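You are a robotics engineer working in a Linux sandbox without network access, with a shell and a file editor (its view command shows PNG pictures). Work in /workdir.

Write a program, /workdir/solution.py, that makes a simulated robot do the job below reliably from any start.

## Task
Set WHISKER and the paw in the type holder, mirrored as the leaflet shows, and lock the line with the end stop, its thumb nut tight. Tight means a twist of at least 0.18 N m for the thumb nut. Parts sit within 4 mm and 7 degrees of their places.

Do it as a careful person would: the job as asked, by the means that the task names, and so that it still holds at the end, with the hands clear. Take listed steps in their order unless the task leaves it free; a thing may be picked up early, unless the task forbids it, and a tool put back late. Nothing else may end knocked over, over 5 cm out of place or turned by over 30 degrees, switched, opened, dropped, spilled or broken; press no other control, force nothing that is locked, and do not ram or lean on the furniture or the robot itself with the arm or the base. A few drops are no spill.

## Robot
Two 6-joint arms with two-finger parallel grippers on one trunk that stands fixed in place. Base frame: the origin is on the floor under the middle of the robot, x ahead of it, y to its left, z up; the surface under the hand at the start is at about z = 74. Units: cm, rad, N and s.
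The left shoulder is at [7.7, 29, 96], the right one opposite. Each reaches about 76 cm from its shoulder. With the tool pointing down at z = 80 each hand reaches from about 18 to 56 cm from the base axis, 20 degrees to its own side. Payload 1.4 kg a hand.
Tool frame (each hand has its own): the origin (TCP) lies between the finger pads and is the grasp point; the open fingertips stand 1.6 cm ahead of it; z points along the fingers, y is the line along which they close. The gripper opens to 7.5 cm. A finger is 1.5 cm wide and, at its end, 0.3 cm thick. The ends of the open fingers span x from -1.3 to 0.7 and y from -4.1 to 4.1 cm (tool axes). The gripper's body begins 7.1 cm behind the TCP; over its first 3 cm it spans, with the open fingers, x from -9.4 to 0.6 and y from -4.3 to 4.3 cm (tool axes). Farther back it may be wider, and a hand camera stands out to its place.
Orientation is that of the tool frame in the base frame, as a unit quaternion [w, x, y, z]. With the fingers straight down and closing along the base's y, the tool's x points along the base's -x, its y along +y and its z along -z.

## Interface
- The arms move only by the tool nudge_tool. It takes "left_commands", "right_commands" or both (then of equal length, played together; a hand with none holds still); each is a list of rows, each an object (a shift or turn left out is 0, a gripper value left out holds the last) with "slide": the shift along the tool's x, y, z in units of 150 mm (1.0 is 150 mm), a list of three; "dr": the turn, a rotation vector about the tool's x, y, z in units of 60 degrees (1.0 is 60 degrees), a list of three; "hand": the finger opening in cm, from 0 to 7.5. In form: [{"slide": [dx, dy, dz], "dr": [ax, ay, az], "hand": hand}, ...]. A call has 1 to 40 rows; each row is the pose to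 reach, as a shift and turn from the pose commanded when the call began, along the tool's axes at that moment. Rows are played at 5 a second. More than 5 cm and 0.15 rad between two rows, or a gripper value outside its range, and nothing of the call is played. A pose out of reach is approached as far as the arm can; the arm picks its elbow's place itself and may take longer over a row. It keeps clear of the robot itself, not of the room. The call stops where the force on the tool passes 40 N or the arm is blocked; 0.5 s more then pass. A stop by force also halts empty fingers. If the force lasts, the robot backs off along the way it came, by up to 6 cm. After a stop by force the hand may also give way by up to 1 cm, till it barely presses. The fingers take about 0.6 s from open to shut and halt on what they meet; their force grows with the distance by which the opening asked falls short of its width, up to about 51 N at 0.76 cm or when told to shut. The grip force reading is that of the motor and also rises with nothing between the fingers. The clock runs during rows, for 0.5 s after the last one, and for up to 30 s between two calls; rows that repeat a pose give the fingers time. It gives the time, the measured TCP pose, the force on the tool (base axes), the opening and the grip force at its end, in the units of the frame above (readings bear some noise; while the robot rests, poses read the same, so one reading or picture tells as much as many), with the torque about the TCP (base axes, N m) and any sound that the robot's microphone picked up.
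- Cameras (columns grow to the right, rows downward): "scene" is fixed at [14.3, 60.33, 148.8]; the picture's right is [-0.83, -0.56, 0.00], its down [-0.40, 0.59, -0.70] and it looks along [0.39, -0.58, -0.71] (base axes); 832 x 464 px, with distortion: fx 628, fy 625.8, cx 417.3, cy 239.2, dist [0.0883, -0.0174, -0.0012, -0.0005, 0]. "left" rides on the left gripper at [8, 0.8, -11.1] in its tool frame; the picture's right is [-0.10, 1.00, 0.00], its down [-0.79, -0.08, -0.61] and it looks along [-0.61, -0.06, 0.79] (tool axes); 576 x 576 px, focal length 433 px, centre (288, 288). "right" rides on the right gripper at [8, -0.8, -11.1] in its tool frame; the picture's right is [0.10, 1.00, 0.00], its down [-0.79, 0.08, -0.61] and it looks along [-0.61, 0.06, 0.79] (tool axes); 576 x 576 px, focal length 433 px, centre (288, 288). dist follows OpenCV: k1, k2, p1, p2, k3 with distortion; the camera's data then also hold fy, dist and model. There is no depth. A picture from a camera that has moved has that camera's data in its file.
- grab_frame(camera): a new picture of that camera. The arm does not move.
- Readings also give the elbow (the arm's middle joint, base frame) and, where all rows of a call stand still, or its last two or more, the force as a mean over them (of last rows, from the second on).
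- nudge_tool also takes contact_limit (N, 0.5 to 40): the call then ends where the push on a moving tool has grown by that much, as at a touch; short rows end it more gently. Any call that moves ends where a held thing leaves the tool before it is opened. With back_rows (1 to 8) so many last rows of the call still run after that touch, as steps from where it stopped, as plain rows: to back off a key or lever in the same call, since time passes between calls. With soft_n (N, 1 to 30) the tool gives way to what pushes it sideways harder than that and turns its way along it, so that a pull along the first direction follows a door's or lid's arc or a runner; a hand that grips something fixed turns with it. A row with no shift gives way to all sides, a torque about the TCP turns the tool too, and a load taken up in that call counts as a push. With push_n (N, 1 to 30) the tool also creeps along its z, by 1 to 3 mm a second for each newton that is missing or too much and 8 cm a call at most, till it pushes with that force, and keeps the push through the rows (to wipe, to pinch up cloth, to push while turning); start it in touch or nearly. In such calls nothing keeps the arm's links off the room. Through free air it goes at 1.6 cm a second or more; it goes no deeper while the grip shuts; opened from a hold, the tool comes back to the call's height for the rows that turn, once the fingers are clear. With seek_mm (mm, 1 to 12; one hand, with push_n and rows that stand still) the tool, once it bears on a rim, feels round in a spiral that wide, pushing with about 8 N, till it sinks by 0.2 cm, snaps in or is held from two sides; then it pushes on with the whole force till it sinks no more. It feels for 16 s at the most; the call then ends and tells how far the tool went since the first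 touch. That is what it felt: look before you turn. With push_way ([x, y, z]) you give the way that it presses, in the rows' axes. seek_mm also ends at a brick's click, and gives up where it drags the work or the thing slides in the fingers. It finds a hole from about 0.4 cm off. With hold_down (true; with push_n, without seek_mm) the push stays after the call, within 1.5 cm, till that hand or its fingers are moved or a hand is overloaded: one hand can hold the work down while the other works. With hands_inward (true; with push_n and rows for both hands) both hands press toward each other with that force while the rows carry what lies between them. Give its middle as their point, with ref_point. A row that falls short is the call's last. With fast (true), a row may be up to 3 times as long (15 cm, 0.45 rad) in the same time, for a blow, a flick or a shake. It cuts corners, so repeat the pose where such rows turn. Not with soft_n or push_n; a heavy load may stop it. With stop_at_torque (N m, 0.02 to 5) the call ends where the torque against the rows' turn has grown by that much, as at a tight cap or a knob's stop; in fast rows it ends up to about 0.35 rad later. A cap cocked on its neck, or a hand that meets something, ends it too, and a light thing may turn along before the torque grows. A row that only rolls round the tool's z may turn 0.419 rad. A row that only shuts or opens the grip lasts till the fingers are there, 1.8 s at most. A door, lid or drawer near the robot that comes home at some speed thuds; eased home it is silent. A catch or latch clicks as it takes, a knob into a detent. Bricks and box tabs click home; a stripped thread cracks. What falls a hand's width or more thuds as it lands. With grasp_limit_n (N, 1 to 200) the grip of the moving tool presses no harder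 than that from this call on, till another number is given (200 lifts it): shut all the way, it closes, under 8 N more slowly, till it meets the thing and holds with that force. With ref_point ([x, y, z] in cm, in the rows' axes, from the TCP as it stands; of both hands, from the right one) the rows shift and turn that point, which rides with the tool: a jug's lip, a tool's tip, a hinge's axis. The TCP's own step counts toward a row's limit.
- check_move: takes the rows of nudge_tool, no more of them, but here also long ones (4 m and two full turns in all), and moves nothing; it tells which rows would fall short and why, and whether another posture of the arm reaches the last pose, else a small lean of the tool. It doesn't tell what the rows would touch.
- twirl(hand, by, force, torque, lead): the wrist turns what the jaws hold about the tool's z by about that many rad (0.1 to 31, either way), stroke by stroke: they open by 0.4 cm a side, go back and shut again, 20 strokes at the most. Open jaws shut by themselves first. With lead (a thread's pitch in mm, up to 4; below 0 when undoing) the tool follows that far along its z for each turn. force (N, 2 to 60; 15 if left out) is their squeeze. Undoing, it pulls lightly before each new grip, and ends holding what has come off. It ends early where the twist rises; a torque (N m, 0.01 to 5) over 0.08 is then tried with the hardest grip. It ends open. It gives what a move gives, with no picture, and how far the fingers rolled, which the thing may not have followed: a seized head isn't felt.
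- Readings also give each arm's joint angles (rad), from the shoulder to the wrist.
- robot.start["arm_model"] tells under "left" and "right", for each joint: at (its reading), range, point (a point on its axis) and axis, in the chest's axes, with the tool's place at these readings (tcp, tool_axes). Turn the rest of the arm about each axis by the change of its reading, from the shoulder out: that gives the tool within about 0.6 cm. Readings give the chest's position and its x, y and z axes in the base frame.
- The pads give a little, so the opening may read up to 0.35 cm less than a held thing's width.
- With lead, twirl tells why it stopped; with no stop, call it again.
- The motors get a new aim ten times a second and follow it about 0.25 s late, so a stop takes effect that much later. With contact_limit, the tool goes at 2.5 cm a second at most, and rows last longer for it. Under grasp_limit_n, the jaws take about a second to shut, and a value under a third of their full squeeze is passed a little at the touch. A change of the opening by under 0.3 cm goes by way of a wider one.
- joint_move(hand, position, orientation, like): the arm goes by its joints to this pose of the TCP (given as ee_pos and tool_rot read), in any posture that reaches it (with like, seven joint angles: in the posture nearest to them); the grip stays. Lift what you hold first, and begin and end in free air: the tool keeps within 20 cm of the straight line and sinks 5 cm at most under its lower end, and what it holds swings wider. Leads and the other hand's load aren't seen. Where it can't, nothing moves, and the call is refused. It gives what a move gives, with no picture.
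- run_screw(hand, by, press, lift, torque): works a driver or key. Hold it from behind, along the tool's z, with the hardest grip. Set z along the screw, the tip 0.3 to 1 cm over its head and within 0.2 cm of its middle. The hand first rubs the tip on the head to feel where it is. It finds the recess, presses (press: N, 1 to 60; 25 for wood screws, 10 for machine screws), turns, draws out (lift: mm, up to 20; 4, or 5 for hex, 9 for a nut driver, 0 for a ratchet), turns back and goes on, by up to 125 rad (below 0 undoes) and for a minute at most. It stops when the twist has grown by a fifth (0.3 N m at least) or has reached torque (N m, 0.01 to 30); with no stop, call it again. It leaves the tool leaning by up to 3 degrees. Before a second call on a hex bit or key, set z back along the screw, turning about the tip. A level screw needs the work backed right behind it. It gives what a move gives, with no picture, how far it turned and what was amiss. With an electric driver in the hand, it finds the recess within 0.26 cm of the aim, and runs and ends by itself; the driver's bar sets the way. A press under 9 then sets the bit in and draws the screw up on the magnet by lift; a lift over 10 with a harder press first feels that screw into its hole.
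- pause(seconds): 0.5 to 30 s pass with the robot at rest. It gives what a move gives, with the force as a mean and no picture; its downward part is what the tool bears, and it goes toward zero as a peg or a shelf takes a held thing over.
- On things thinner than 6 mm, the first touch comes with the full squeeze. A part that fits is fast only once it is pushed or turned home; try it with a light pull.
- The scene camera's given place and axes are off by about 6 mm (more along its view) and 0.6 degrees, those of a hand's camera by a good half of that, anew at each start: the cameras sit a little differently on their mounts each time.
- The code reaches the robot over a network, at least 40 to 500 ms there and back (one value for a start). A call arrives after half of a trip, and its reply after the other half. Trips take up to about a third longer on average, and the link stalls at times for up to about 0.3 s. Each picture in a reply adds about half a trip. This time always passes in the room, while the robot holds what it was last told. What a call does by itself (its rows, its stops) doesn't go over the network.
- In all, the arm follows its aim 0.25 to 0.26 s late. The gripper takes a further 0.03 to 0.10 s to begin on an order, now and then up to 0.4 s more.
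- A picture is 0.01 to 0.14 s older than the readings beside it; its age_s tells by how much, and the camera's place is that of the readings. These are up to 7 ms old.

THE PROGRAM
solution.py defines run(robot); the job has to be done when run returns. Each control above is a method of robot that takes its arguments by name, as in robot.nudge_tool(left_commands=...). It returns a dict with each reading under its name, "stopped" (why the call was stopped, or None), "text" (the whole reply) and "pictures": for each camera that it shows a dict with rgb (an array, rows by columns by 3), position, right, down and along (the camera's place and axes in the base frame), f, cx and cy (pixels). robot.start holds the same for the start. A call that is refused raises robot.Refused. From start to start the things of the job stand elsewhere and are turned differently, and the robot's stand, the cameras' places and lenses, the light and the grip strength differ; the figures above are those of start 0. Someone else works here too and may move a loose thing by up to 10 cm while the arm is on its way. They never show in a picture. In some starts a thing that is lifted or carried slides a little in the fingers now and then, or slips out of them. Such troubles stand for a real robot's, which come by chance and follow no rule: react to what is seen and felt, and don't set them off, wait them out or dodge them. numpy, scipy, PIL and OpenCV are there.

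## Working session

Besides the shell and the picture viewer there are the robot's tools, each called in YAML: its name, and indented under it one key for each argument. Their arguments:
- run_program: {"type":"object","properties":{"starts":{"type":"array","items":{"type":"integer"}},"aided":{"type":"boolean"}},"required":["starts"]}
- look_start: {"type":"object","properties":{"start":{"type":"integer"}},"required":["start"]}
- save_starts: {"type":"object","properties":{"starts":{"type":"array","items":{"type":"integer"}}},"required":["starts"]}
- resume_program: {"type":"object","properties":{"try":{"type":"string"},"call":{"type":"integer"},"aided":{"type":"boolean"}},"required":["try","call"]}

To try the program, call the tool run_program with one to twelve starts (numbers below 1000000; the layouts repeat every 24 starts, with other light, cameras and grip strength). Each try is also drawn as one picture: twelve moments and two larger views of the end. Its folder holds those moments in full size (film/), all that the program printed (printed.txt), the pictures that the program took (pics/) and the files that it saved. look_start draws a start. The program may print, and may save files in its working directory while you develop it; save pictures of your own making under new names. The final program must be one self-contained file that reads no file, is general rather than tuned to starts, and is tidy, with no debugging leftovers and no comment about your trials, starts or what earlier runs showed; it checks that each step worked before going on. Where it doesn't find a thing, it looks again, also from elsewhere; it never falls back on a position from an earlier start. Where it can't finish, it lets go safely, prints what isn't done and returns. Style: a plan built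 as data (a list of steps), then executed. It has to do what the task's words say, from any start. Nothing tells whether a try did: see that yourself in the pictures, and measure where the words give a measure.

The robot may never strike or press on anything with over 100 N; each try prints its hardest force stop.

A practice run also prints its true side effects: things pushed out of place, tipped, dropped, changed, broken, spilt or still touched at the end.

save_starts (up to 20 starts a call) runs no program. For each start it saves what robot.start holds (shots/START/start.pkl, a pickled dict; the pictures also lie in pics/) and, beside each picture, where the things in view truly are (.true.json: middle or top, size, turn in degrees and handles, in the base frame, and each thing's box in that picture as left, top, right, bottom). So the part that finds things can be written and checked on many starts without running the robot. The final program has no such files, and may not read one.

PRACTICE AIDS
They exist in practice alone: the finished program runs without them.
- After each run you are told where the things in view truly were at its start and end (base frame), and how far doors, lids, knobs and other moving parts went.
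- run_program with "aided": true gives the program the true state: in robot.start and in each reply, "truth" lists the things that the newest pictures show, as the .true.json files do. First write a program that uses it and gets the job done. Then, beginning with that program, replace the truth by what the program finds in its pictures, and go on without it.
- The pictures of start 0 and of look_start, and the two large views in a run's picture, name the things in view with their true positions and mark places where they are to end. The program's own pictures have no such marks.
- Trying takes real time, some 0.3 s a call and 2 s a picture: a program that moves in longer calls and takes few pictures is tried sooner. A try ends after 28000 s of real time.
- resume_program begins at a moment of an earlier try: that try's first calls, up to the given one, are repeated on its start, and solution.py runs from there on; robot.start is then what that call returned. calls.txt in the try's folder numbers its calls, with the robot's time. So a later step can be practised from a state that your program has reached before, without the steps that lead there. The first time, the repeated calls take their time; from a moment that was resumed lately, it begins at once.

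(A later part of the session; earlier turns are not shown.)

```bash
cd /workdir; cat src/a_base.py src/b_things.py src/c_view.py
```

```text
"""Set a line of brass type in the type holder and lock it with the end stop and the thumb nut.

Units: cm, rad, N and s. Poses are 4 x 4 matrices. The frame of a thing lies in the middle of its
underside; in the holder and in a type, x points to the closed end and y to the top of the letters.
"""
import copy
import itertools
from dataclasses import dataclass
from functools import cached_property

import cv2
import numpy as np
from scipy import ndimage
from scipy.spatial import ConvexHull
from scipy.spatial.transform import Rotation

TABLE = 74.0
DEG = np.pi / 180
HANDS = ("left", "right")


# ---------------------------------------------------------------------------------- geometry

def turn(x=0.0, y=0.0, z=0.0):
    """The pose that is turned by this rotation vector."""
    pose = np.eye(4)
    pose[:3, :3] = cv2.Rodrigues(np.array([x, y, z], float))[0]
    return pose


def shift(x=0.0, y=0.0, z=0.0):
    pose = np.eye(4)
    pose[:3, 3] = x, y, z
    return pose


def inverse(pose):
    out = np.eye(4)
    out[:3, :3] = pose[:3, :3].T
    out[:3, 3] = -pose[:3, :3].T @ pose[:3, 3]
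    return out


def carry(pose, points):
    return np.asarray(points, float) @ pose[:3, :3].T + pose[:3, 3]


def from_vector(v):
    return shift(*v[:3]) @ turn(*v[3:])


def to_vector(pose):
    return np.r_[pose[:3, 3], Rotation.from_matrix(pose[:3, :3]).as_rotvec()]


def offset(pose, place):
    """The shift and turn from the place to the pose, along the axes in which both are given."""
    return np.r_[pose[:3, 3] - place[:3, 3], to_vector(pose @ inverse(place))[3:]]


def flat(x, y, yaw, z=TABLE):
    return shift(x, y, z) @ turn(z=yaw)


def pointing(heading, tilt):
    """The fingers point down, tilted toward the heading; the hand's camera looks toward it, too."""
    return turn(z=heading) @ turn(y=np.pi - tilt)


def yaw_of(pose):
    return np.arctan2(pose[1, 0] - pose[0, 1], pose[0, 0] + pose[1, 1])


def lean_of(pose):
    return np.arccos(np.clip(pose[2, 2], -1, 1))


def levelled(pose, z=TABLE):
    return flat(pose[0, 3], pose[1, 3], yaw_of(pose), z)


def apart(a, b):
    """The level distance between two poses."""
    return np.hypot(*(a[:2, 3] - b[:2, 3]))


def wrap(angle):
    return (angle + np.pi) % (2 * np.pi) - np.pi


def box(xs, ys, zs):
    return np.array(list(itertools.product(xs, ys, zs)), float)


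def ring(radius, z, x=0.0, sides=16):
    a = np.linspace(0, 2 * np.pi, sides + 1)
    return np.c_[x + radius * np.cos(a), radius * np.sin(a), np.full(sides + 1, z)]


class Shape:
    """A union of convex solids and drawn lines, held as points along its edges."""

    def __init__(self, solids, lines=(), spacing=0.12):
        self.planes, self.corners = [], np.vstack([*solids, *lines])
        edges = []
        for points in solids:
            hull = ConvexHull(points)
            self.planes.append(np.unique(hull.equations.round(6), axis=0))
            normals = hull.equations[:, :3]
            for i, (face, others) in enumerate(zip(hull.simplices, hull.neighbors)):
                for k, j in enumerate(others):
                    if j > i and normals[i] @ normals[j] < 0.9999:
                        edges.append((*points[np.delete(face, k)], normals[i], normals[j]))
        up = np.array([0.0, 0.0, 1.0])
        for line in lines:
            edges += [(a, b, up, -up) for a, b in zip(line, line[1:])]
        samples = []
        for a, b, n1, n2 in edges:
            length = np.linalg.norm(b - a)
            count = max(1, round(length / spacing))
            samples += [(a + (b - a) * (k + 0.5) / count, (b - a) / length, n1, n2) for k in range(count)]
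        self.points, self.tangents, self.n1, self.n2 = map(np.array, zip(*samples))
        self.sharp = np.sum(self.n1 * self.n2, 1) < 0.82
        self.middle = (self.corners.min(0) + self.corners.max(0)) / 2

    def joined(self, other, pose):
        """This shape with the bulk of another one that has this pose in it. The edges stay its own."""
        both = copy.copy(self)
        both.planes = self.planes + [planes @ inverse(pose) for planes in other.planes]
        return both

    def along_x(self):
        """This shape with only those edges that run along its x."""
        part, keep = copy.copy(self), np.abs(self.tangents[:, 0]) > 0.999
        for name in ("points", "tangents", "n1", "n2", "sharp"):
            setattr(part, name, getattr(self, name)[keep])
        return part

    def distance(self, points):
        """About how far the nearest of these points is from the shape (all in its own frame)."""
        return min((points @ planes[:, :3].T + planes[:, 3]).max(1).min() for planes in self.planes)

    def hides(self, points, eye):
        """Which of the points this shape hides from the eye (all in its own frame)."""
        hidden = np.zeros(len(points), bool)
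        for planes in self.planes:
            start = points @ planes[:, :3].T + planes[:, 3] + 0.015
            rate = (eye - points) @ planes[:, :3].T
            t = -start / np.where(np.abs(rate) < 1e-9, 1e-9, rate)
            enter = np.where(rate < 0, t, 0).max(1)
            leave = np.where(rate >= 0, t, 1).min(1)
            hidden |= np.maximum(enter, 0) < leave
        return hidden

    def seen_from(self, eye):
        """The indices of the edge points that show as an edge from there."""
        front1 = np.sum(self.n1 * (eye - self.points), 1) > 0
        front2 = np.sum(self.n2 * (eye - self.points), 1) > 0
        index = np.flatnonzero(np.where(self.sharp, front1 | front2, front1 ^ front2))
        return index[~self.hides(self.points[index], eye)]



# ---------------------------------------------------------------------------------- the things

PLATE, RAIL_TOP, CLOSED_END, STUD_X, STUD_TOP = 1.2, 2.2, 8.29, -7.61, 4.0
DEPTH, FACE, RELIEF, BEVEL = 1.8, 2.1, 2.3, 0.014
THREAD, PITCH = 0.6, 0.1
RAIL = np.array([(x, y, z) for x in (-9.7, 9.7)
                 for y, z in ((0.95, PLATE), (1.72, PLATE), (1.72, RAIL_TOP), (1.1, RAIL_TOP), (0.95, 2.0))])
HOLDER = Shape([np.vstack([box((-9.7, 9.7), (-3.4, 3.4), (0, 1.11)), box((-9.61, 9.61), (-3.31, 3.31), (PLATE,))]),
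                RAIL, RAIL * [1, -1, 1], box((CLOSED_END, 9.7), (-0.95, 0.95), (PLATE, 2.16)),
                np.vstack([ring(r, z, STUD_X, 12) for r, z in ((0.3, PLATE), (0.3, 3.93), (0.23, STUD_TOP))])],
               spacing=0.25)

# Flat strips along the holder, as y and z, and how dark the print on the first one is every 0.05 cm.
STRIPS = ((-2.55, PLATE), (2.55, PLATE), (-1.4, RAIL_TOP), (1.4, RAIL_TOP))
PRINT = np.array(list("0" * 157 + "16951014961144347510234320045433311573024434310364223631473048610000159411244"
                      "4431167312552145433310000068400352134212441145113531367203543331135200" + "0" * 57), float)

# Each type's width and the strokes of its mirrored face; a stroke of one point carries its radius.
H = 0.595
FACES = {
    "W": (2.2, [[(-0.83, H), (-0.42, -H), (0, 0.34), (0.42, -H), (0.83, H)]]),
    "H": (1.7, [[(-0.58, H), (-0.58, -H)], [(0.58, H), (0.58, -H)], [(-0.58, 0), (0.58, 0)]]),
    "I": (1.1, [[(-0.27, H), (0.27, H)], [(-0.27, -H), (0.27, -H)], [(0, H), (0, -H)]]),
    "S": (1.4, [[(-0.43, 0.39), (-0.23, H), (0.23, H), (0.43, 0.39), (0.43, 0.21), (0.23, 0.03),
                 (-0.23, -0.03), (-0.43, -0.21), (-0.43, -0.39), (-0.23, -H), (0.23, -H), (0.43, -0.39)]]),
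    "K": (1.6, [[(0.53, H), (0.53, -H)], [(0.53, -0.15), (-0.49, H)], [(0.16, 0.11), (-0.53, -H)]]),
    "E": (1.3, [[(-0.38, H), (0.38, H), (0.38, -H), (-0.38, -H)], [(0.38, 0), (-0.23, 0)]]),
    "R": (1.5, [[(0.48, -H), (0.48, H), (-0.21, H), (-0.43, 0.43), (-0.43, 0.17), (-0.21, 0), (0.48, 0)],
                [(0, 0), (-0.48, -H)]]),
    "paw": (2.0, [(0, -0.32, 0.46), (0.255, 0.56, 0.23), (-0.255, 0.56, 0.23), (0.675, 0.17, 0.23),
                  (-0.675, 0.17, 0.23)]),
}


@dataclass(eq=False)
class Part:
    """A loose part. size is that of its body, place its pose in the holder, and alike the number of
    turns about z in which it looks the same (0: any). pose is where it was last seen."""
    name: str
    size: np.ndarray
    shape: Shape
    place: np.ndarray
    alike: int = 1
    glyph: np.ndarray = None
    pose: np.ndarray = None
    lost: np.ndarray = None

    @property
    def aloft(self):
        """Whether it was last seen on the holder rather than on the mat."""
        return self.pose is not None and self.pose[2, 3] > TABLE + 0.8

    def lose(self, pose):
        """It is no longer where it was thought to be."""
        self.pose, self.lost = None, np.r_[pose[:2, 3], TABLE]


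def glyph_picture(strokes):
    """The face's relief on a grid of 0.01 cm whose middle is at 200, 200."""
    picture = np.zeros((401, 401), np.uint8)
    for stroke in strokes:
        if isinstance(stroke, tuple):
            x, y, radius = (round(100 * v) for v in stroke)
            cv2.circle(picture, (200 + x, 200 + y), radius, 1, -1)
        else:
            cv2.polylines(picture, [np.rint(200 + 100 * np.array(stroke)).astype(np.int32)], False, 1, 28)
    return picture


def make_parts():
    parts, end = {}, CLOSED_END
    for name, (width, strokes) in FACES.items():
        glyph = glyph_picture(strokes)
        lines = []
        for contour in cv2.findContours(glyph, cv2.RETR_LIST, cv2.CHAIN_APPROX_NONE)[0]:
            line = (cv2.approxPolyDP(contour, 1.5, True)[:, 0] - 200) / 100
            lines.append(np.c_[np.vstack([line, line[0]]), np.full(len(line) + 1, RELIEF)])
        shape = Shape([box((-1, 1), (-1, 1), (0, 1)) * [width / 2 - BEVEL, DEPTH / 2 - BEVEL, FACE]], lines)
        parts[name] = Part(name, np.array([width, DEPTH, FACE]), shape, shift(end - width / 2, 0, PLATE),
                           2 if name in "HIS" else 1, cv2.GaussianBlur(np.float32(glyph), (0, 0), 6))
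        end -= width
    stop = Shape([box((-2.1, 2.1), (-DEPTH / 2, DEPTH / 2), (0, 1.4))], [ring(0.42, 1.4, -0.8)])
    parts["end stop"] = Part("end stop", np.array([4.2, DEPTH, 1.4]), stop, shift(STUD_X + 0.8, 0, PLATE))
    nut = Shape([np.vstack([ring(1.345, 0.4, sides=32), ring(1.345, 1.6, sides=32)])], [ring(0.33, 1.6)])
    parts["thumb nut"] = Part("thumb nut", np.array([2.6, 2.6, 1.6]), nut, shift(STUD_X, 0, PLATE + 1.4), 0)
    return parts

# ---------------------------------------------------------------------------------- pictures

@dataclass
class Fit:
    """Where a thing was found, the share of its edges that is in view and of those that the picture bears
    out, the covariance of what the picture alone tells (shift and turn about the shape's middle) and, of
    the holder, how well its ends and its label show."""
    pose: np.ndarray
    support: float = 0.0
    shown: float = 0.0
    cov: np.ndarray = None
    marks: float = 0.0

    @property
    def merit(self):
        return self.support + 0.04 * self.marks

    @property
    def sure(self):
        return self.support > 0.45 and self.marks > 2.5 - 2 * self.support and self.merit > 0.58 and self.shown > 0.15

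    def follow(self, new, shape, drift):
        """Weigh this against a newer fit, the thing having drifted by about so much in between."""
        middle = shift(*shape.middle)
        change = to_vector(inverse(self.pose @ middle) @ new.pose @ middle)
        prior = self.cov + np.diag(drift) ** 2
        weight = np.linalg.inv(prior + new.cov)
        if change @ weight @ change > 25:
            return new
        gain = prior @ weight
        pose = self.pose @ middle @ from_vector(gain @ change) @ inverse(middle)
        return Fit(pose, new.support, new.shown, prior - gain @ prior, new.marks)


class View:
    """An undistorted picture, the pose of its camera and the mask of what the own hand hides."""

    def __init__(self, picture, pose=None):
        rgb = picture["rgb"]
        self.matrix = np.array([[picture["f"], 0, picture["cx"] - 0.5],
                                [0, picture.get("fy", picture["f"]), picture["cy"] - 0.5], [0, 0, 1]])
        if picture.get("dist") is not None:
            rgb = cv2.undistort(rgb, self.matrix, np.asarray(picture["dist"], float))
        self.rgb = rgb.astype(np.float32)
        self.tone = cv2.GaussianBlur(np.log(self.rgb + 20), (0, 0), 0.6)
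        self.pose = self.given_pose(picture) if pose is None else pose
        self.free = np.ones(rgb.shape[:2], np.uint8)

    @staticmethod
    def given_pose(picture):
        pose = shift(*picture["position"])
        u, _, v = np.linalg.svd(np.c_[picture["right"], picture["down"], picture["along"]])
        pose[:3, :3] = u @ v
        return pose

    def pixels(self, points):
        p = carry(inverse(self.pose), points) @ self.matrix.T
        return p[..., :2] / np.maximum(p[..., 2:], 1e-3)

    def cover(self, points, margin=3):
        """Mask the convex solid with these corners."""
        outline = [cv2.convexHull(np.round(self.pixels(points)).astype(np.int32))]
        cv2.fillPoly(self.free, outline, 0)
        cv2.polylines(self.free, outline, True, 0, 2 * margin)

    @staticmethod
    def sample(image, pixels, mode=cv2.INTER_LINEAR):
        pixels = pixels.astype(np.float32)
        out = cv2.remap(image, pixels.reshape(len(pixels), -1, 2), None, mode)
        return out.reshape(pixels.shape[:-1] + image.shape[2:])

    def shows(self, pixels):
        return self.sample(self.free, pixels, cv2.INTER_NEAREST) > 0

    def plan(self, pose, xs, ys):
        """The colours on a grid in the x-y plane of the pose, and where they are valid."""
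        x, y = np.meshgrid(xs, ys)
        pixels = self.pixels(carry(pose, np.dstack([x, y, np.zeros_like(x)])))
        return self.sample(self.rgb, pixels), self.shows(pixels)

    def edges(self, shape, pose, index):
        """Where these edge points are in the picture, and which way their edges run there."""
        points = carry(pose, shape.points[index])
        pixels = self.pixels(points)
        along = self.pixels(points + 0.01 * shape.tangents[index] @ pose[:3, :3].T) - pixels
        return pixels, along / (np.linalg.norm(along, axis=1, keepdims=True) + 1e-9)

    @cached_property
    def edge_maps(self):
        """For eight directions: how clearly an edge runs that way near each pixel."""
        gx, gy = (cv2.Sobel(self.tone, -1, *d, scale=1 / 8) for d in ((1, 0), (0, 1)))
        contrast = np.array([np.linalg.norm(gy * np.cos(a) - gx * np.sin(a), axis=2)
                             for a in np.arange(8, dtype=np.float32) * np.pi / 8])
        strength = (contrast - np.roll(contrast, 4, axis=0)) / (contrast + 0.08) * self.free
        return np.pad(ndimage.gaussian_filter(strength, (0, 1.2, 1.2))[:, 1:-1, 1:-1], ((0, 0), (1, 1), (1, 1)))

    def scan(self, shape, poses, slides):
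        """Shift the shape in each of these poses by each of the slides; gives the pose with the most edges."""
        best = (-np.inf, None)
        for pose in poses:
            index = shape.seen_from(carry(inverse(pose), self.pose[:3, 3]))[::2]
            along = self.edges(shape, pose, index)[1]
            at = np.rint(self.pixels(carry(pose, shape.points[index]) + slides[:, None])).astype(int)
            at = np.clip(at, 0, np.array(self.free.shape[::-1]) - 1)
            ways = np.rint(np.arctan2(along[:, 1], along[:, 0]) * 8 / np.pi).astype(int) % 8
            scores = self.edge_maps[ways, at[..., 1], at[..., 0]].mean(1)
            if scores.max() > best[0]:
                best = scores.max(), shift(*slides[scores.argmax()]) @ pose
        return best[1]

    def edge_profiles(self, shape, pose, reach, others):
        """For the visible edge points: the picture's contrast at half pixels across each edge, and how
        far the point goes across it with a small shift and turn of the shape about its middle."""
        index = shape.seen_from(carry(inverse(pose), self.pose[:3, 3]))
        possible = len(index)
        points = carry(pose, shape.points[index])
        clear = self.shows(self.pixels(points)) if possible else np.zeros(0, bool)
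        for other, place in others:
            back = inverse(place)
            clear &= ~other.hides(carry(back, points), carry(back, self.pose[:3, 3]))
        index, points = index[clear], points[clear]
        if len(index) < 12:
            return None
        pixels, along = self.edges(shape, pose, index)
        across = along[:, ::-1] * [1, -1]
        slope = np.stack([np.sum((self.pixels(points + 0.01 * axis) - pixels) * across, 1) * 100
                          for axis in pose[:3, :3].T], 1)
        jacobian = np.c_[slope, np.cross(shape.points[index] - shape.middle, slope)]
        steps = np.arange(-2 * reach - 1, 2 * reach + 2) / 2
        line = pixels[:, None] + steps[:, None] * across[:, None]
        tone = sum(self.sample(self.tone, line + k * along[:, None]) for k in (-1.0, 0.0, 1.0)) / 3
        contrast = np.linalg.norm(tone[:, 2:] - tone[:, :-2], axis=2)
        valid = self.shows(line)
        contrast[~(valid[:, 2:] & valid[:, :-2])] = 0
        return contrast, jacobian, len(index) / possible

    def fit(self, shape, pose, spread, others=(), reach=8):
        """Lay the shape's edges on those of the picture. spread: how unsure the first guess is, as
        shifts along and turns about the shape's axes."""
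        spread = np.asarray(spread, float)
        start = pose

        def moved(vector):
            return start @ shift(*shape.middle) @ from_vector(vector) @ shift(*-shape.middle)

        vector = np.zeros(6)
        if reach > 2:
            found = self.edge_profiles(shape, pose, reach, others)
            if found is None:
                return Fit(pose)
            vector = self.search(*found[:2], spread, reach)
        for _ in range(3):
            found = self.edge_profiles(shape, moved(vector), 3, others)
            if found is None:
                return Fit(pose)
            contrast, jacobian, shown = found
            peaks, weights = self.peaks(contrast)
            change, rows = np.zeros(6), np.arange(len(peaks))
            for scale in (1.2, 0.9, 0.7, 0.6):
                misses = peaks - (jacobian @ change)[:, None]
                likely = weights / (1 + (misses / scale) ** 2) ** 2
                best = likely.argmax(1)
                weighted = jacobian.T * likely[rows, best]
                change = np.linalg.solve(weighted @ jacobian + np.diag(spread ** -2),
                                         weighted @ peaks[rows, best] - vector / spread ** 2)
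            vector = vector + change
        hits = (np.abs(misses[rows, best]) < 0.9) * weights[rows, best]
        cov = np.linalg.inv(weighted @ jacobian / 6 + np.diag([0.1] * 3 + [10.0] * 3))
        return Fit(moved(vector), float(hits.mean()), shown, cov)

    @staticmethod
    def search(contrast, jacobian, spread, reach):
        """Narrowing random searches for the small move that puts the most contrast under the edges."""
        rng = np.random.default_rng(0)
        keep = rng.permutation(len(contrast))[:250]
        contrast, jacobian = contrast[keep], jacobian[keep]
        strength = contrast / (contrast + 0.08)
        strength -= ndimage.gaussian_filter1d(strength, 8, axis=1, mode="nearest")
        tables = [np.pad(ndimage.gaussian_filter1d(strength, blur, axis=1), ((0, 0), (1, 1)))
                  for blur in (3.0, 2.5, 2.0, 1.5, 1.0, 0.7)]
        rows, results = np.arange(len(keep)), []
        for _ in range(1 + reach // 7):
            mean, cov = np.zeros(6), np.diag(spread ** 2)
            for table in tables:
                tries = rng.multivariate_normal(mean, cov, 1000)
                columns = np.clip(np.rint(2 * (tries @ jacobian.T + reach)).astype(int) + 1, 0, table.shape[1] - 1)
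                score = table[rows, columns].mean(1) - 0.001 * np.sum((tries / spread) ** 2, 1)
                best = tries[np.argsort(-score)[:30]]
                mean, cov = best[:8].mean(0), 1.3 * np.cov(best.T) + np.diag((0.02 * spread) ** 2)
            results.append((score.max(), mean))
        return max(results, key=lambda result: result[0])[1]

    @staticmethod
    def peaks(contrast):
        """The offsets in pixels and the weights of the contrast's maxima; elsewhere the weight is 0."""
        a, b, c = contrast[:, :-2], contrast[:, 1:-1], contrast[:, 2:]
        top = (b > a) & (b >= c) & (a > 0) & (c > 0)
        fine = np.where(top, 0.5 * (a - c) / np.minimum(a - 2 * b + c, -1e-9), 0)
        offsets = (np.arange(b.shape[1]) - (b.shape[1] - 1) / 2 + fine) / 2
        return offsets, top * b ** 2 / (b ** 2 + 0.04 ** 2)
```

```bash
cd /workdir; cat src/d_arm.py src/e_find.py
```

```text
# ---------------------------------------------------------------------------------- the arms

SHOULDER = np.array([6.0, 30.0, 96.0])
LINKS = np.array([26.4, 25.225, 7.4])
SHOULDER_OFFSET, ELBOW_BEND = 2.0, -1.811
WRIST_TO_TCP = np.array([4.4, 0.0, 16.63])
LOWEST = np.array([-2.58, -1.535, 0.45, -1.535, 0.035, -2.059])
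HIGHEST = np.array([3.01, 2.059, 3.054, 1.535, 3.106, 2.059])
DROOP = np.array([0.0, -0.005, -0.003, 0.0, 0.0, 0.0])
STIFFNESS = np.array([80.0, 80.0, 80.0, 10.0, 10.0, 7.3])
MIRROR = np.diag([1.0, -1.0, 1.0, 1.0])
OPEN, TIP = 7.5, 1.55

# One finger in the tool's axes, with its pad at y = 0: the outline that the camera sees, and its bulk.
FINGER_LINE = np.array([(-3.83, 0, -3.0), (-1.49, 0, 0.54), (-0.48, 0, TIP), (0.6, 0, TIP), (0.6, 0.26, TIP),
                        (0.62, 0.73, -1.17), (0.65, 1.88, -4.0)])
FINGER_BULK = [np.vstack([FINGER_LINE[1:6], (-0.48, 0.26, TIP), (-2.62, 0, -1.17), (-2.62, 0.73, -1.17)]),
               np.vstack([box((-2.62, 0.62), (0, 0.73), (-1.17,)), box((-5.8, 0.7), (0, 2.8), (-6.0,))])]
FINGER_POINTS = Shape(FINGER_BULK, spacing=0.4).points
BODY_POINTS = np.vstack([Shape([box((-9.4, 0.6), (-4.5, 4.5), (-12, -7))], spacing=2).points,
                         *[ring(np.sqrt(2.4 ** 2 - z ** 2), z - 12, 8.7, 8) for z in (-2.3, -1.3, 0, 1.3, 2.3)]])


def both_fingers(points, opening):
    return [(points + [0, opening / 2, 0]) * [1, side, 1] for side in (1, -1)]


def link_angles(q):
    return np.cumsum(q[1:4]) + [-np.pi / 2, ELBOW_BEND, -np.pi / 2]


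def tremble(q):
    """How far the commands have to swing from row to row to just keep each joint from sticking."""
    return np.array([0.017, 0.009 + 0.001 * LINKS @ np.cos(link_angles(q)), -0.028, 0.025, 0.028, 0.027])


def forward(hand, q):
    """The tool's pose at these six joint angles."""
    a = link_angles(q)
    wrist = shift(SHOULDER_OFFSET + LINKS @ np.cos(a), 0, -LINKS @ np.sin(a))
    pose = (shift(*SHOULDER) @ turn(z=-q[0]) @ wrist @ turn(y=a[2] - np.pi / 2) @ turn(x=q[4] - np.pi / 2)
            @ pointing(q[5], 0) @ shift(*WRIST_TO_TCP))
    return pose if hand == "left" else MIRROR @ pose @ MIRROR


def backward(hand, pose):
    """The joint angles for this pose of the tool, or None if it is too far."""
    if hand == "right":
        pose = MIRROR @ pose @ MIRROR
    wrist = carry(pose, -WRIST_TO_TCP) - SHOULDER
    q0 = -np.arctan2(wrist[1], wrist[0])
    r = (turn(z=q0) @ pose)[:3, :3] * [-1, 1, -1]
    pitch, roll, spin = np.arctan2(r[0, 2], r[2, 2]), -np.arcsin(r[1, 2]), np.arctan2(r[1, 0], r[1, 1])
    u = np.hypot(*wrist[:2]) - SHOULDER_OFFSET + LINKS[2] * np.sin(pitch)
    v = -wrist[2] - LINKS[2] * np.cos(pitch)
    cosine = (u * u + v * v - LINKS[0] ** 2 - LINKS[1] ** 2) / (2 * LINKS[0] * LINKS[1])
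    if abs(cosine) > 1:
        return None
    bend = np.arccos(cosine)
    q1 = np.arctan2(v, u) - np.arctan2(LINKS[1] * np.sin(bend), LINKS[0] + LINKS[1] * cosine) + np.pi / 2
    q2 = bend - ELBOW_BEND - np.pi / 2
    return np.array([q0, q1, q2, pitch + np.pi - q1 - q2, roll + np.pi / 2, spin])


def read_pose(reading, hand):
    w, x, y, z = reading[hand + "_tool_rot"]
    return shift(*reading[hand + "_ee_pos"]) @ turn(*Rotation.from_quat([x, y, z, w]).as_rotvec())


class Setback(Exception):
    """A step didn't work as meant; it may be tried again."""


class Calibration:
    """A Kalman filter over how each arm is off its readings (joint offsets, sag and the seat of the
    tool) and where the holder lies, which serves as the landmark."""
    ARM_DOUBT = np.r_[np.array([1, 2.5, 2, 2, 1.5, 2]) * DEG, np.full(3, DEG), np.full(3, 0.2), np.full(3, 0.5 * DEG)]

    def __init__(self):
        self.state = np.zeros(33)
        self.cov = np.diag(np.r_[self.ARM_DOUBT, self.ARM_DOUBT, 10, 10, 1] ** 2)
        for hand in HANDS:
            q = backward("left", shift(40, 18, 84) @ pointing(0, 0))
            self.update(lambda state: (self.tool(hand, q, state) - forward(hand, q))[:3, 3], 0.6 ** 2 * np.eye(3))

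    def tool(self, hand, q, state=None):
        """Where the tool truly is at these readings."""
        flaws = (self.state if state is None else state)[15 * HANDS.index(hand):][:15]
        load = np.cumsum((np.cos(link_angles(q)) * [0.8, 0.55, 0.12])[::-1])[::-1]
        return forward(hand, q + flaws[:6] + np.r_[0, load * flaws[6:9], 0, 0]) @ from_vector(flaws[9:])

    @property
    def holder(self):
        return flat(*self.state[30:])

    def loosen_holder(self, cm, rad, pose=None):
        self.cov[30:, 30:] += np.diag([cm, cm, rad]) ** 2
        if pose is not None:
            self.state[30:] = *pose[:2, 3], yaw_of(pose)

    def update(self, residual, noise):
        """Move the state so that this function of it comes near zero, unless that is too unlikely."""
        state = self.state
        for _ in range(2):
            now = residual(state)
            slope = np.array([residual(state + 1e-4 * step) - now for step in np.eye(len(state))]).T / 1e-4
            surprise = now + slope @ (self.state - state)
            weight = np.linalg.inv(slope @ self.cov @ slope.T + noise)
            gain = self.cov @ slope.T @ weight
            state = self.state - gain @ surprise
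        if surprise @ weight @ surprise > 28:
            return False
        self.state, self.cov = state, self.cov - gain @ slope @ self.cov
        return True

    def see_holder(self, view, fit):
        """Learn from a sight of the holder. If it doesn't agree with the last, the holder was moved."""
        seen = inverse(view.pose) @ fit.pose @ shift(*HOLDER.middle)

        def residual(state):
            middle = flat(*state[30:]) @ shift(*HOLDER.middle)
            return to_vector(inverse(middle) @ self.tool(view.arm.hand, view.joints, state) @ view.arm.eye @ seen)

        far = 0.009 * np.linalg.norm(seen[:3, 3])
        noise = fit.cov + np.diag([far] * 3 + [0.5 * DEG] * 3) ** 2
        if self.update(residual, noise):
            return True
        before = self.state.copy(), self.cov.copy()
        self.loosen_holder(10, 1, fit.pose)
        if self.update(residual, noise):
            return True
        self.state, self.cov = before
        return False


class Arm:
    """One arm with its hand and camera. Poses are true ones, as far as the calibration knows."""

    def __init__(self, robot, hand, calibration):
        self.robot, self.hand, self.calibration = robot, hand, calibration
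        self.side = 1 if hand == "left" else -1
        self.shoulder = SHOULDER * [1, self.side, 1]
        self.take(robot.start)
        self.aim = self.joints
        self.droop = DROOP
        self.mount = inverse(read_pose(robot.start, hand)) @ View.given_pose(robot.start["pictures"][hand])
        self.eye = self.mount

    def take(self, reading):
        self.reading = reading
        self.joints = backward(self.hand, read_pose(reading, self.hand))
        self.opening = reading[self.hand + "_grip_width"]

    @property
    def pose(self):
        return self.calibration.tool(self.hand, self.joints)

    def bearing(self, point):
        return np.arctan2(*(point - self.shoulder)[1::-1])

    def solve(self, pose, margin=0.08):
        """The readings at which the tool has this pose, or None if the arm can't take it."""
        nominal = pose
        for _ in range(3):
            q = backward(self.hand, nominal)
            if q is None:
                return None
            nominal = nominal @ inverse(self.calibration.tool(self.hand, q)) @ pose
        return q if np.all((q > LOWEST + margin) & (q < HIGHEST - margin)) else None

    def play(self, path, opening=None, fast=False, **options):
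        """Command these joint angles one after the other. False if the arm was stopped."""
        rows = []
        for q in path:
            last = rows[-1] if rows else self.aim
            step = to_vector(inverse(forward(self.hand, last)) @ forward(self.hand, q))
            count = int(max(np.linalg.norm(step[:3]) / 4.5, np.linalg.norm(step[3:]) / 0.135) / (1 + 2 * fast)) + 1
            rows += list(np.linspace(last, q, count + 1)[1:])
        for first in range(0, len(rows), 40):
            back, commands = inverse(forward(self.hand, self.aim)), []
            for q in rows[first:first + 40]:
                step = to_vector(back @ forward(self.hand, q))
                commands.append({"slide": list(step[:3] / 15), "dr": list(step[3:] / (60 * DEG))})
                if opening is not None:
                    commands[-1]["hand"] = float(np.clip(opening, 0, OPEN))
            self.take(self.robot.nudge_tool(**{self.hand + "_commands": commands}, fast=fast, **options))
            self.aim = q
            if self.reading["stopped"]:
                self.aim = self.joints
                return False
        return True

    def line(self, q):
        """Steps at an easy pace from the last command to these readings."""
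        reach = np.linalg.norm((forward(self.hand, q) - forward(self.hand, self.aim))[:3, 3])
        count = int(max(reach / 2.5, np.abs(q - self.aim).max() / 0.1)) + 1
        return np.linspace(self.aim, q + self.droop, count + 1)[1:]

    def move(self, pose, opening=None):
        """A short plain move. Friction leaves the tool up to a centimetre behind."""
        return self.play(self.line(self.reach(pose)), opening)

    def ease(self, pose, opening=None, pace=0.4, free=True):
        """A short exact move. pace: cm a row. In free air the arm's droop is learnt, too."""
        q = self.reach(pose)
        count = int(np.linalg.norm((pose - self.pose)[:3, 3]) / pace) + 1
        if not self.glide(np.linspace(self.aim - self.droop, q, count + 1)[1:], opening, 1.6 if free else 1.35):
            raise Setback(f"the {self.hand} arm was stopped")
        if free:
            self.droop = np.clip(self.droop + 0.2 * (q - self.joints), DROOP - 0.01, DROOP + 0.01)

    def glide(self, path, opening=None, vigour=1.35):
        """Follow these readings with trembling commands: the joints don't stick, and the arm gives way
        like a spring of about 3 N a cm. False if the arm was stopped."""
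        strength = vigour * np.r_[np.ones(len(path) + 5), 0.8, 0.55, 0]
        path = np.vstack([path, np.tile(path[-1], (8, 1))])
        swing = strength * (-1) ** np.arange(len(path))[::-1]
        return self.play([q + self.droop + k * tremble(q) for q, k in zip(path, swing)], opening, fast=True)

    def pressing(self, q, force):
        """The command under which the tool, held at these readings, presses down with this force."""
        levers = [(forward(self.hand, q + 1e-4 * step) - forward(self.hand, q))[2, 3] / 1e-2 for step in np.eye(6)]
        return q - force * np.array(levers) / STIFFNESS

    def relax(self):
        """Stop pressing and twisting."""
        self.play([self.joints + self.droop] * 2)

    def anchor(self):
        """In free air: make the robot's commanded pose the present one, whatever it was."""
        here, hand = self.reading, self.hand
        try:
            self.take(self.robot.joint_move(hand=hand, position=here[hand + "_ee_pos"], orientation=here[hand + "_tool_rot"],
                                            like=here[hand + "_joint angles"]))
        except self.robot.Refused:
            return
        self.aim = backward(hand, read_pose(self.reading if self.reading["stopped"] else here, hand))

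    def reach(self, pose):
        q = self.solve(pose, 0.02)
        if q is None:
            raise Setback(f"the {self.hand} arm can't reach a pose")
        return q

    def grip(self, opening, force=200):
        return self.play([self.aim], opening, grasp_limit_n=force)

    def loosen(self, by):
        """Open the fingers by so much. If they meet something, they draw back so as not to wedge in it."""
        before = self.opening
        self.grip(before + by)
        if self.opening < min(before + by, OPEN) - 0.35:
            self.grip((before + self.opening) / 2)

    def look(self):
        picture = self.robot.grab_frame(camera=self.hand)["pictures"][self.hand]
        view = View(picture)
        view.arm, view.joints = self, backward(self.hand, view.pose @ inverse(self.mount))
        view.pose = self.eye
        for bulk in FINGER_BULK:
            for finger in both_fingers(bulk, self.opening):
                view.cover(finger, 14 if self.eye is self.mount else 3)
        view.cover(box((-9.4, 0.7), (-8, 8), (-9, -6.1)), 8)
        self.aim_view(view)
        return view

    def aim_view(self, view):
        view.pose = self.calibration.tool(self.hand, view.joints) @ self.eye

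    def find_fingers(self, views):
        """Learn how the camera sits from where the open fingers show in its pictures."""
        fingers, offsets = Shape([], both_fingers(FINGER_LINE, self.opening)), []
        for view in views:
            bare = copy.copy(view)
            bare.pose, bare.free = self.mount, np.ones_like(view.free)
            fit = bare.fit(fingers, np.eye(4), [0.3, 0.3, 0.3, 1e-4, 1e-4, 1e-4], reach=26)
            offsets.append(bare.fit(fingers, fit.pose, [0.1, 0.1, 0.2, 1e-4, 1e-4, 1e-4], reach=4).pose[:3, 3])
        self.eye = shift(*-np.median(offsets, axis=0)) @ self.mount


# ---------------------------------------------------------------------------------- finding things

BENCH = (18.0, 86.0, -40.0, 60.0)


def grid(area, step):
    return np.arange(area[0], area[1], step), np.arange(area[2], area[3], step)


def around(radius):
    """Level shifts of up to this length along x and y."""
    return box(*[np.arange(-radius, radius + 0.01, 0.12)] * 2, (0,))


def find_mat(views):
    """The red mat's least and greatest x and y."""
    xs, ys = grid(BENCH, 0.25)
    votes = np.zeros((len(ys), len(xs)))
    for view in views:
        rgb, valid = view.plan(shift(z=TABLE), xs, ys)
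        r, g, b = np.moveaxis(np.log(rgb + 5), 2, 0)
        red = (r - g > 0.17) & (g - b < 0.75 * (r - g) - 0.02)
        distance = np.hypot(np.hypot(xs[None] - view.pose[0, 3], ys[:, None] - view.pose[1, 3]), 20)
        votes += np.where(red, 1, -1) * valid / distance ** 4
    labels, count = ndimage.label(ndimage.binary_opening(votes > 0, iterations=4))
    if count == 0:
        raise Setback("the mat wasn't found")
    mat = labels == np.bincount(labels[labels > 0]).argmax()
    along, across = mat.sum(0), mat.sum(1)
    return np.r_[xs[along > 0.3 * along.max()][[0, -1]], ys[across > 0.3 * across.max()][[0, -1]]]


def guess_holder(view, area):
    """The pose, up to a half turn, of the grey patch that is most like the holder."""
    step = 0.4
    xs, ys = grid(np.add(area, [-12, 12, -12, 12]), step)
    rgb, valid = view.plan(shift(z=TABLE + 1.6), xs, ys)
    r, g, b = np.moveaxis(rgb, 2, 0)
    light = r + g + b + 30
    colour = np.maximum(r - b, 1.3 * np.abs(r - g)) / light
    grey = (np.clip(np.minimum((0.1 - colour) / 0.03, (light - 200) / 50), -1, 1) * valid).astype(np.float32)
    x, y = np.meshgrid(*[np.arange(-32, 33) * step] * 2)
    best = (-1, None)
    for yaw in np.arange(0, 180, 3) * DEG:
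        out = np.maximum(np.abs(x * np.cos(yaw) + y * np.sin(yaw)) - 9.7,
                         np.abs(y * np.cos(yaw) - x * np.sin(yaw)) - 3.4)
        inside, rim = out < 0, (out > 0.3) & (out < 1.8)
        kernel = (inside / inside.sum() - rim / rim.sum()).astype(np.float32)
        _, score, _, (i, j) = cv2.minMaxLoc(cv2.filter2D(grey, -1, kernel)[30:-30, 30:-30])
        if score > best[0]:
            best = score, flat(xs[i + 30], ys[j + 30], yaw)
    return best[1]


def lengthwise(view, poses, shape, others, slides):
    """For each of these like poses, shifted along its x by each of the slides (in steps of 0.05 cm): how well
    the holder's ends and the print on its label show there."""
    xs, eye = np.arange(-260, 261) / 20, view.pose[:3, 3]
    scores = np.zeros((len(poses), len(slides)))
    for y, z in STRIPS:
        strip = box(xs, y + np.array([-0.18, -0.06, 0.06, 0.18]), (z,))
        clear = ~shape.hides(strip.clip(-7, 7), carry(inverse(poses[0]), eye))
        for other, place in others:
            clear &= ~other.hides(carry(inverse(place) @ poses[0], strip), carry(inverse(place), eye))
        pixels = np.array([view.pixels(carry(pose, strip)) for pose in poses])
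        valid = (view.shows(pixels) & clear).reshape(len(poses), -1, 4).all(2)
        valid = ndimage.binary_erosion(valid, np.ones((1, 9)))
        r, g, b = np.moveaxis(view.sample(view.tone, pixels).reshape(len(poses), -1, 4, 3).mean(2), 2, 0)
        greyer = ndimage.gaussian_filter1d(b - r, 1.2, order=1) * valid
        for side in (1, -1):
            step = np.maximum(-side * greyer[:, 260 + 193 * side + slides], 0)
            scores += step / (step + 0.04)
        if (y, z) == STRIPS[0]:
            ink = (ndimage.grey_closing(g, (1, 14)) - g) * valid * (np.abs(xs - 2.5) < 7)
            prints = np.array([np.roll(np.pad(PRINT, 80), slide) for slide in slides])
            ink, prints = (v - ndimage.gaussian_filter1d(v, 25) for v in (ink, prints))
            norms = np.outer(np.linalg.norm(ink * valid, axis=1) + 0.1, np.linalg.norm(prints, axis=1))
            scores += 5 * (ink * valid) @ prints.T / norms
    return scores


def fit_holder(view, guess, shape=HOLDER, others=(), doubt=1.0):
    """Fit the holder, or the shape that it has with the parts in it, from a guess with this much doubt (1: rough).
    others: shapes that hide it, with their poses. Its long edges tell all but where it lies along them and,
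    seen from the side, how far it is; its ends and its label tell the rest."""
    spread = np.array([1e-3, 0.5, 0.6, 0.04, 0.04, 0.03]) * doubt
    fit = view.fit(shape.along_x(), guess, spread, others, reach=round(10 + 14 * doubt))
    if fit.cov is None:
        return fit
    cov = np.linalg.inv(np.linalg.inv(fit.cov) + np.diag(spread ** -2))
    tries = np.random.default_rng(0).normal(size=(40, 6)) * np.linspace(0, 2, 40)[:, None]
    poses = [fit.pose @ shift(*shape.middle) @ from_vector(v) @ shift(*-shape.middle)
             for v in tries @ np.linalg.cholesky(cov).T]
    slides = np.arange(-round(50 * doubt), round(50 * doubt) + 1)
    scores = lengthwise(view, poses, shape, others, slides) - 0.01 * np.sum(tries ** 2, 1)[:, None]
    best, slide = np.unravel_index(scores.argmax(), scores.shape)
    fit = view.fit(shape, poses[best] @ shift(slides[slide] / 20), [0.04, 0.1, 0.1, 0.01, 0.01, 0.01], others, reach=2)
    if fit.cov is not None:
        fit.marks, fit.cov = scores.max(), np.linalg.inv(np.linalg.inv(fit.cov) + np.diag([150, 0, 0, 0, 0, 0]))
    fit.margin = scores.max() - scores[:, np.abs(slides - slides[slide]) > 4].max() #D
    fit.pick = best, slides[slide] #D
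    return fit


def is_brass(rgb):
    r, g, b = np.moveaxis(np.log(rgb + 5), -1, 0)
    return (g - b > 0.52) & (r - g > -0.05) & (r - g < 0.85)


def is_black(rgb):
    r, g, b = np.moveaxis(np.log(rgb + 5), -1, 0)
    return (g - b < 0.35) & (((np.abs(r - g) < 0.15) & (np.abs(g - b) < 0.14) & (g < np.log(125))) | (g < np.log(36)))


def patches(view, area, colour, height):
    """The spots on the bench where the picture has a patch of this colour, for things of that height."""
    xs, ys = grid(area, 0.15)
    rgb, valid = view.plan(shift(z=TABLE + height / 2), xs, ys)
    mask = ndimage.binary_closing(colour(rgb) & valid, iterations=2).astype(np.float32)
    mass = cv2.GaussianBlur(mask, (0, 0), 6)
    peaks = (mass == ndimage.maximum_filter(mass, 13)) & (mass > 0.16) & (mass < 0.97)
    spots = [np.array([xs[i], ys[j], TABLE]) for j, i in zip(*np.nonzero(peaks))]
    return [spot for spot in spots if np.linalg.norm(view.pose[:3, 3] - spot) < 48]


def glyph_template(part, yaw=0.0):
    """The relief and the extent of the face on a grid of 29 x 29 points, 0.1 cm apart."""
    x, y = np.meshgrid(*[np.arange(-14, 15, dtype=np.float32) / 10] * 2)
    u, v = np.float32([x * np.cos(yaw) + y * np.sin(yaw), y * np.cos(yaw) - x * np.sin(yaw)])
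    relief = cv2.remap(part.glyph, 200 + 100 * u, 200 + 100 * v, cv2.INTER_LINEAR)
    return relief.ravel(), ((np.abs(u) < part.size[0] / 2) & (np.abs(v) < DEPTH / 2)).ravel()


def correlate(pictures, reliefs, faces):
    """The correlation of each picture with each relief within its face."""
    count = faces.sum(1)
    reliefs = (reliefs - ((reliefs * faces).sum(1) / count)[:, None]) * faces
    spread = np.maximum(pictures ** 2 @ faces.T - (pictures @ faces.T) ** 2 / count, 0) + 15 ** 2 * count
    return pictures @ reliefs.T / np.sqrt(spread * (reliefs ** 2).sum(1))


def read_glyph(view, spot, types):
    """The three types whose faces are most like what stands near this spot, each with a rough pose."""
    steps = np.arange(-26, 27) / 10
    rgb, _ = view.plan(shift(*spot) @ shift(z=RELIEF), steps, steps)
    windows = np.lib.stride_tricks.sliding_window_view(rgb[..., 1], (29, 29)).reshape(-1, 29 * 29)
    yaws, found = np.arange(36) * 10 * DEG, []
    for part in types:
        scores = correlate(windows, *map(np.float32, zip(*[glyph_template(part, yaw) for yaw in yaws])))
        j, i, k = np.unravel_index(scores.argmax(), (25, 25, 36))
        found.append((scores.max(), part, shift(*spot) @ flat((i - 12) / 10, (j - 12) / 10, yaws[k], 0)))
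    return [entry[1:] for entry in sorted(found, key=lambda entry: -entry[0])[:3] if entry[0] > 0.5]


def likeness(view, part, pose):
    """How well the top of the part shows there, from 0 to 1."""
    if part.glyph is not None:
        steps = np.arange(-14, 15) / 10
        rgb, valid = view.plan(pose @ shift(z=RELIEF), steps, steps)
        relief, face = glyph_template(part)
        face = face & valid.ravel()
        if face.sum() < 40:
            return 0.0
        return float(correlate(rgb[..., 1].reshape(1, -1), relief[None], np.float32(face[None]))[0, 0])

    def colours(*circle):
        return view.sample(view.rgb, view.pixels(carry(pose, ring(*circle))))

    if part.alike == 0:
        top, hole = colours(0.8, part.size[2]), colours(0.1, part.size[2])
        dark = np.clip((0.9 - hole[:, 1].mean() / (top[:, 1].mean() + 1)) / 0.35, 0, 1)
        return float((top[:, 1] > 1.25 * top[:, 2] + 10).mean() * dark)
    return float(is_black(colours(0.65, part.size[2], 0.8)).mean() * (1 - is_black(colours(3.0, 0.7)).mean()))


def fit_part(view, part, guess, others=(), rise=0.25, known=False):
    """Fit a part that rests on something from a rough guess. Unless it is known to be that part,
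    its support includes its likeness."""
    spin = 1e-4 if part.alike == 0 else 0.06
    fit = view.fit(part.shape, guess, [0.2, 0.2, rise, 0.01, 0.01, spin], others, reach=7)
    if fit.support > 0 and not known:
        fit.support *= max(likeness(view, part, fit.pose), 0) ** 0.5
    return fit


def rough_poses(view, spot, parts):
    """How those of the parts that may stand near this spot would stand there, as (part, pose)."""
    found = read_glyph(view, spot, [part for part in parts if part.glyph is not None])
    for part in parts:
        if part.glyph is None:
            yaws = np.arange(0, 360, 7.5) * DEG if part.alike else [0]
            pose = view.scan(part.shape, [shift(*spot) @ turn(z=yaw) for yaw in yaws], around(1.3))
            found += [(part, pose @ turn(z=yaw)) for yaw in (0, np.pi)[:1 + part.alike]]
    return found


def find_parts(view, area, parts):
    """Every sight of a part that stands upright on the bench, as (part, fit)."""
    black = [parts["end stop"]]
    brass = [part for part in parts.values() if part not in black]
    sights = [max(((part, fit_part(view, part, pose)) for part, pose in rough_poses(view, spot, rivals)),
                  key=lambda sight: sight[1].support)
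              for colour, height, rivals in ((is_brass, 2.0, brass), (is_black, 1.4, black))
              for spot in patches(view, area, colour, height)]
    return [(part, fit) for part, fit in sights if fit.support > 0.58 and fit.shown > 0.8]
```

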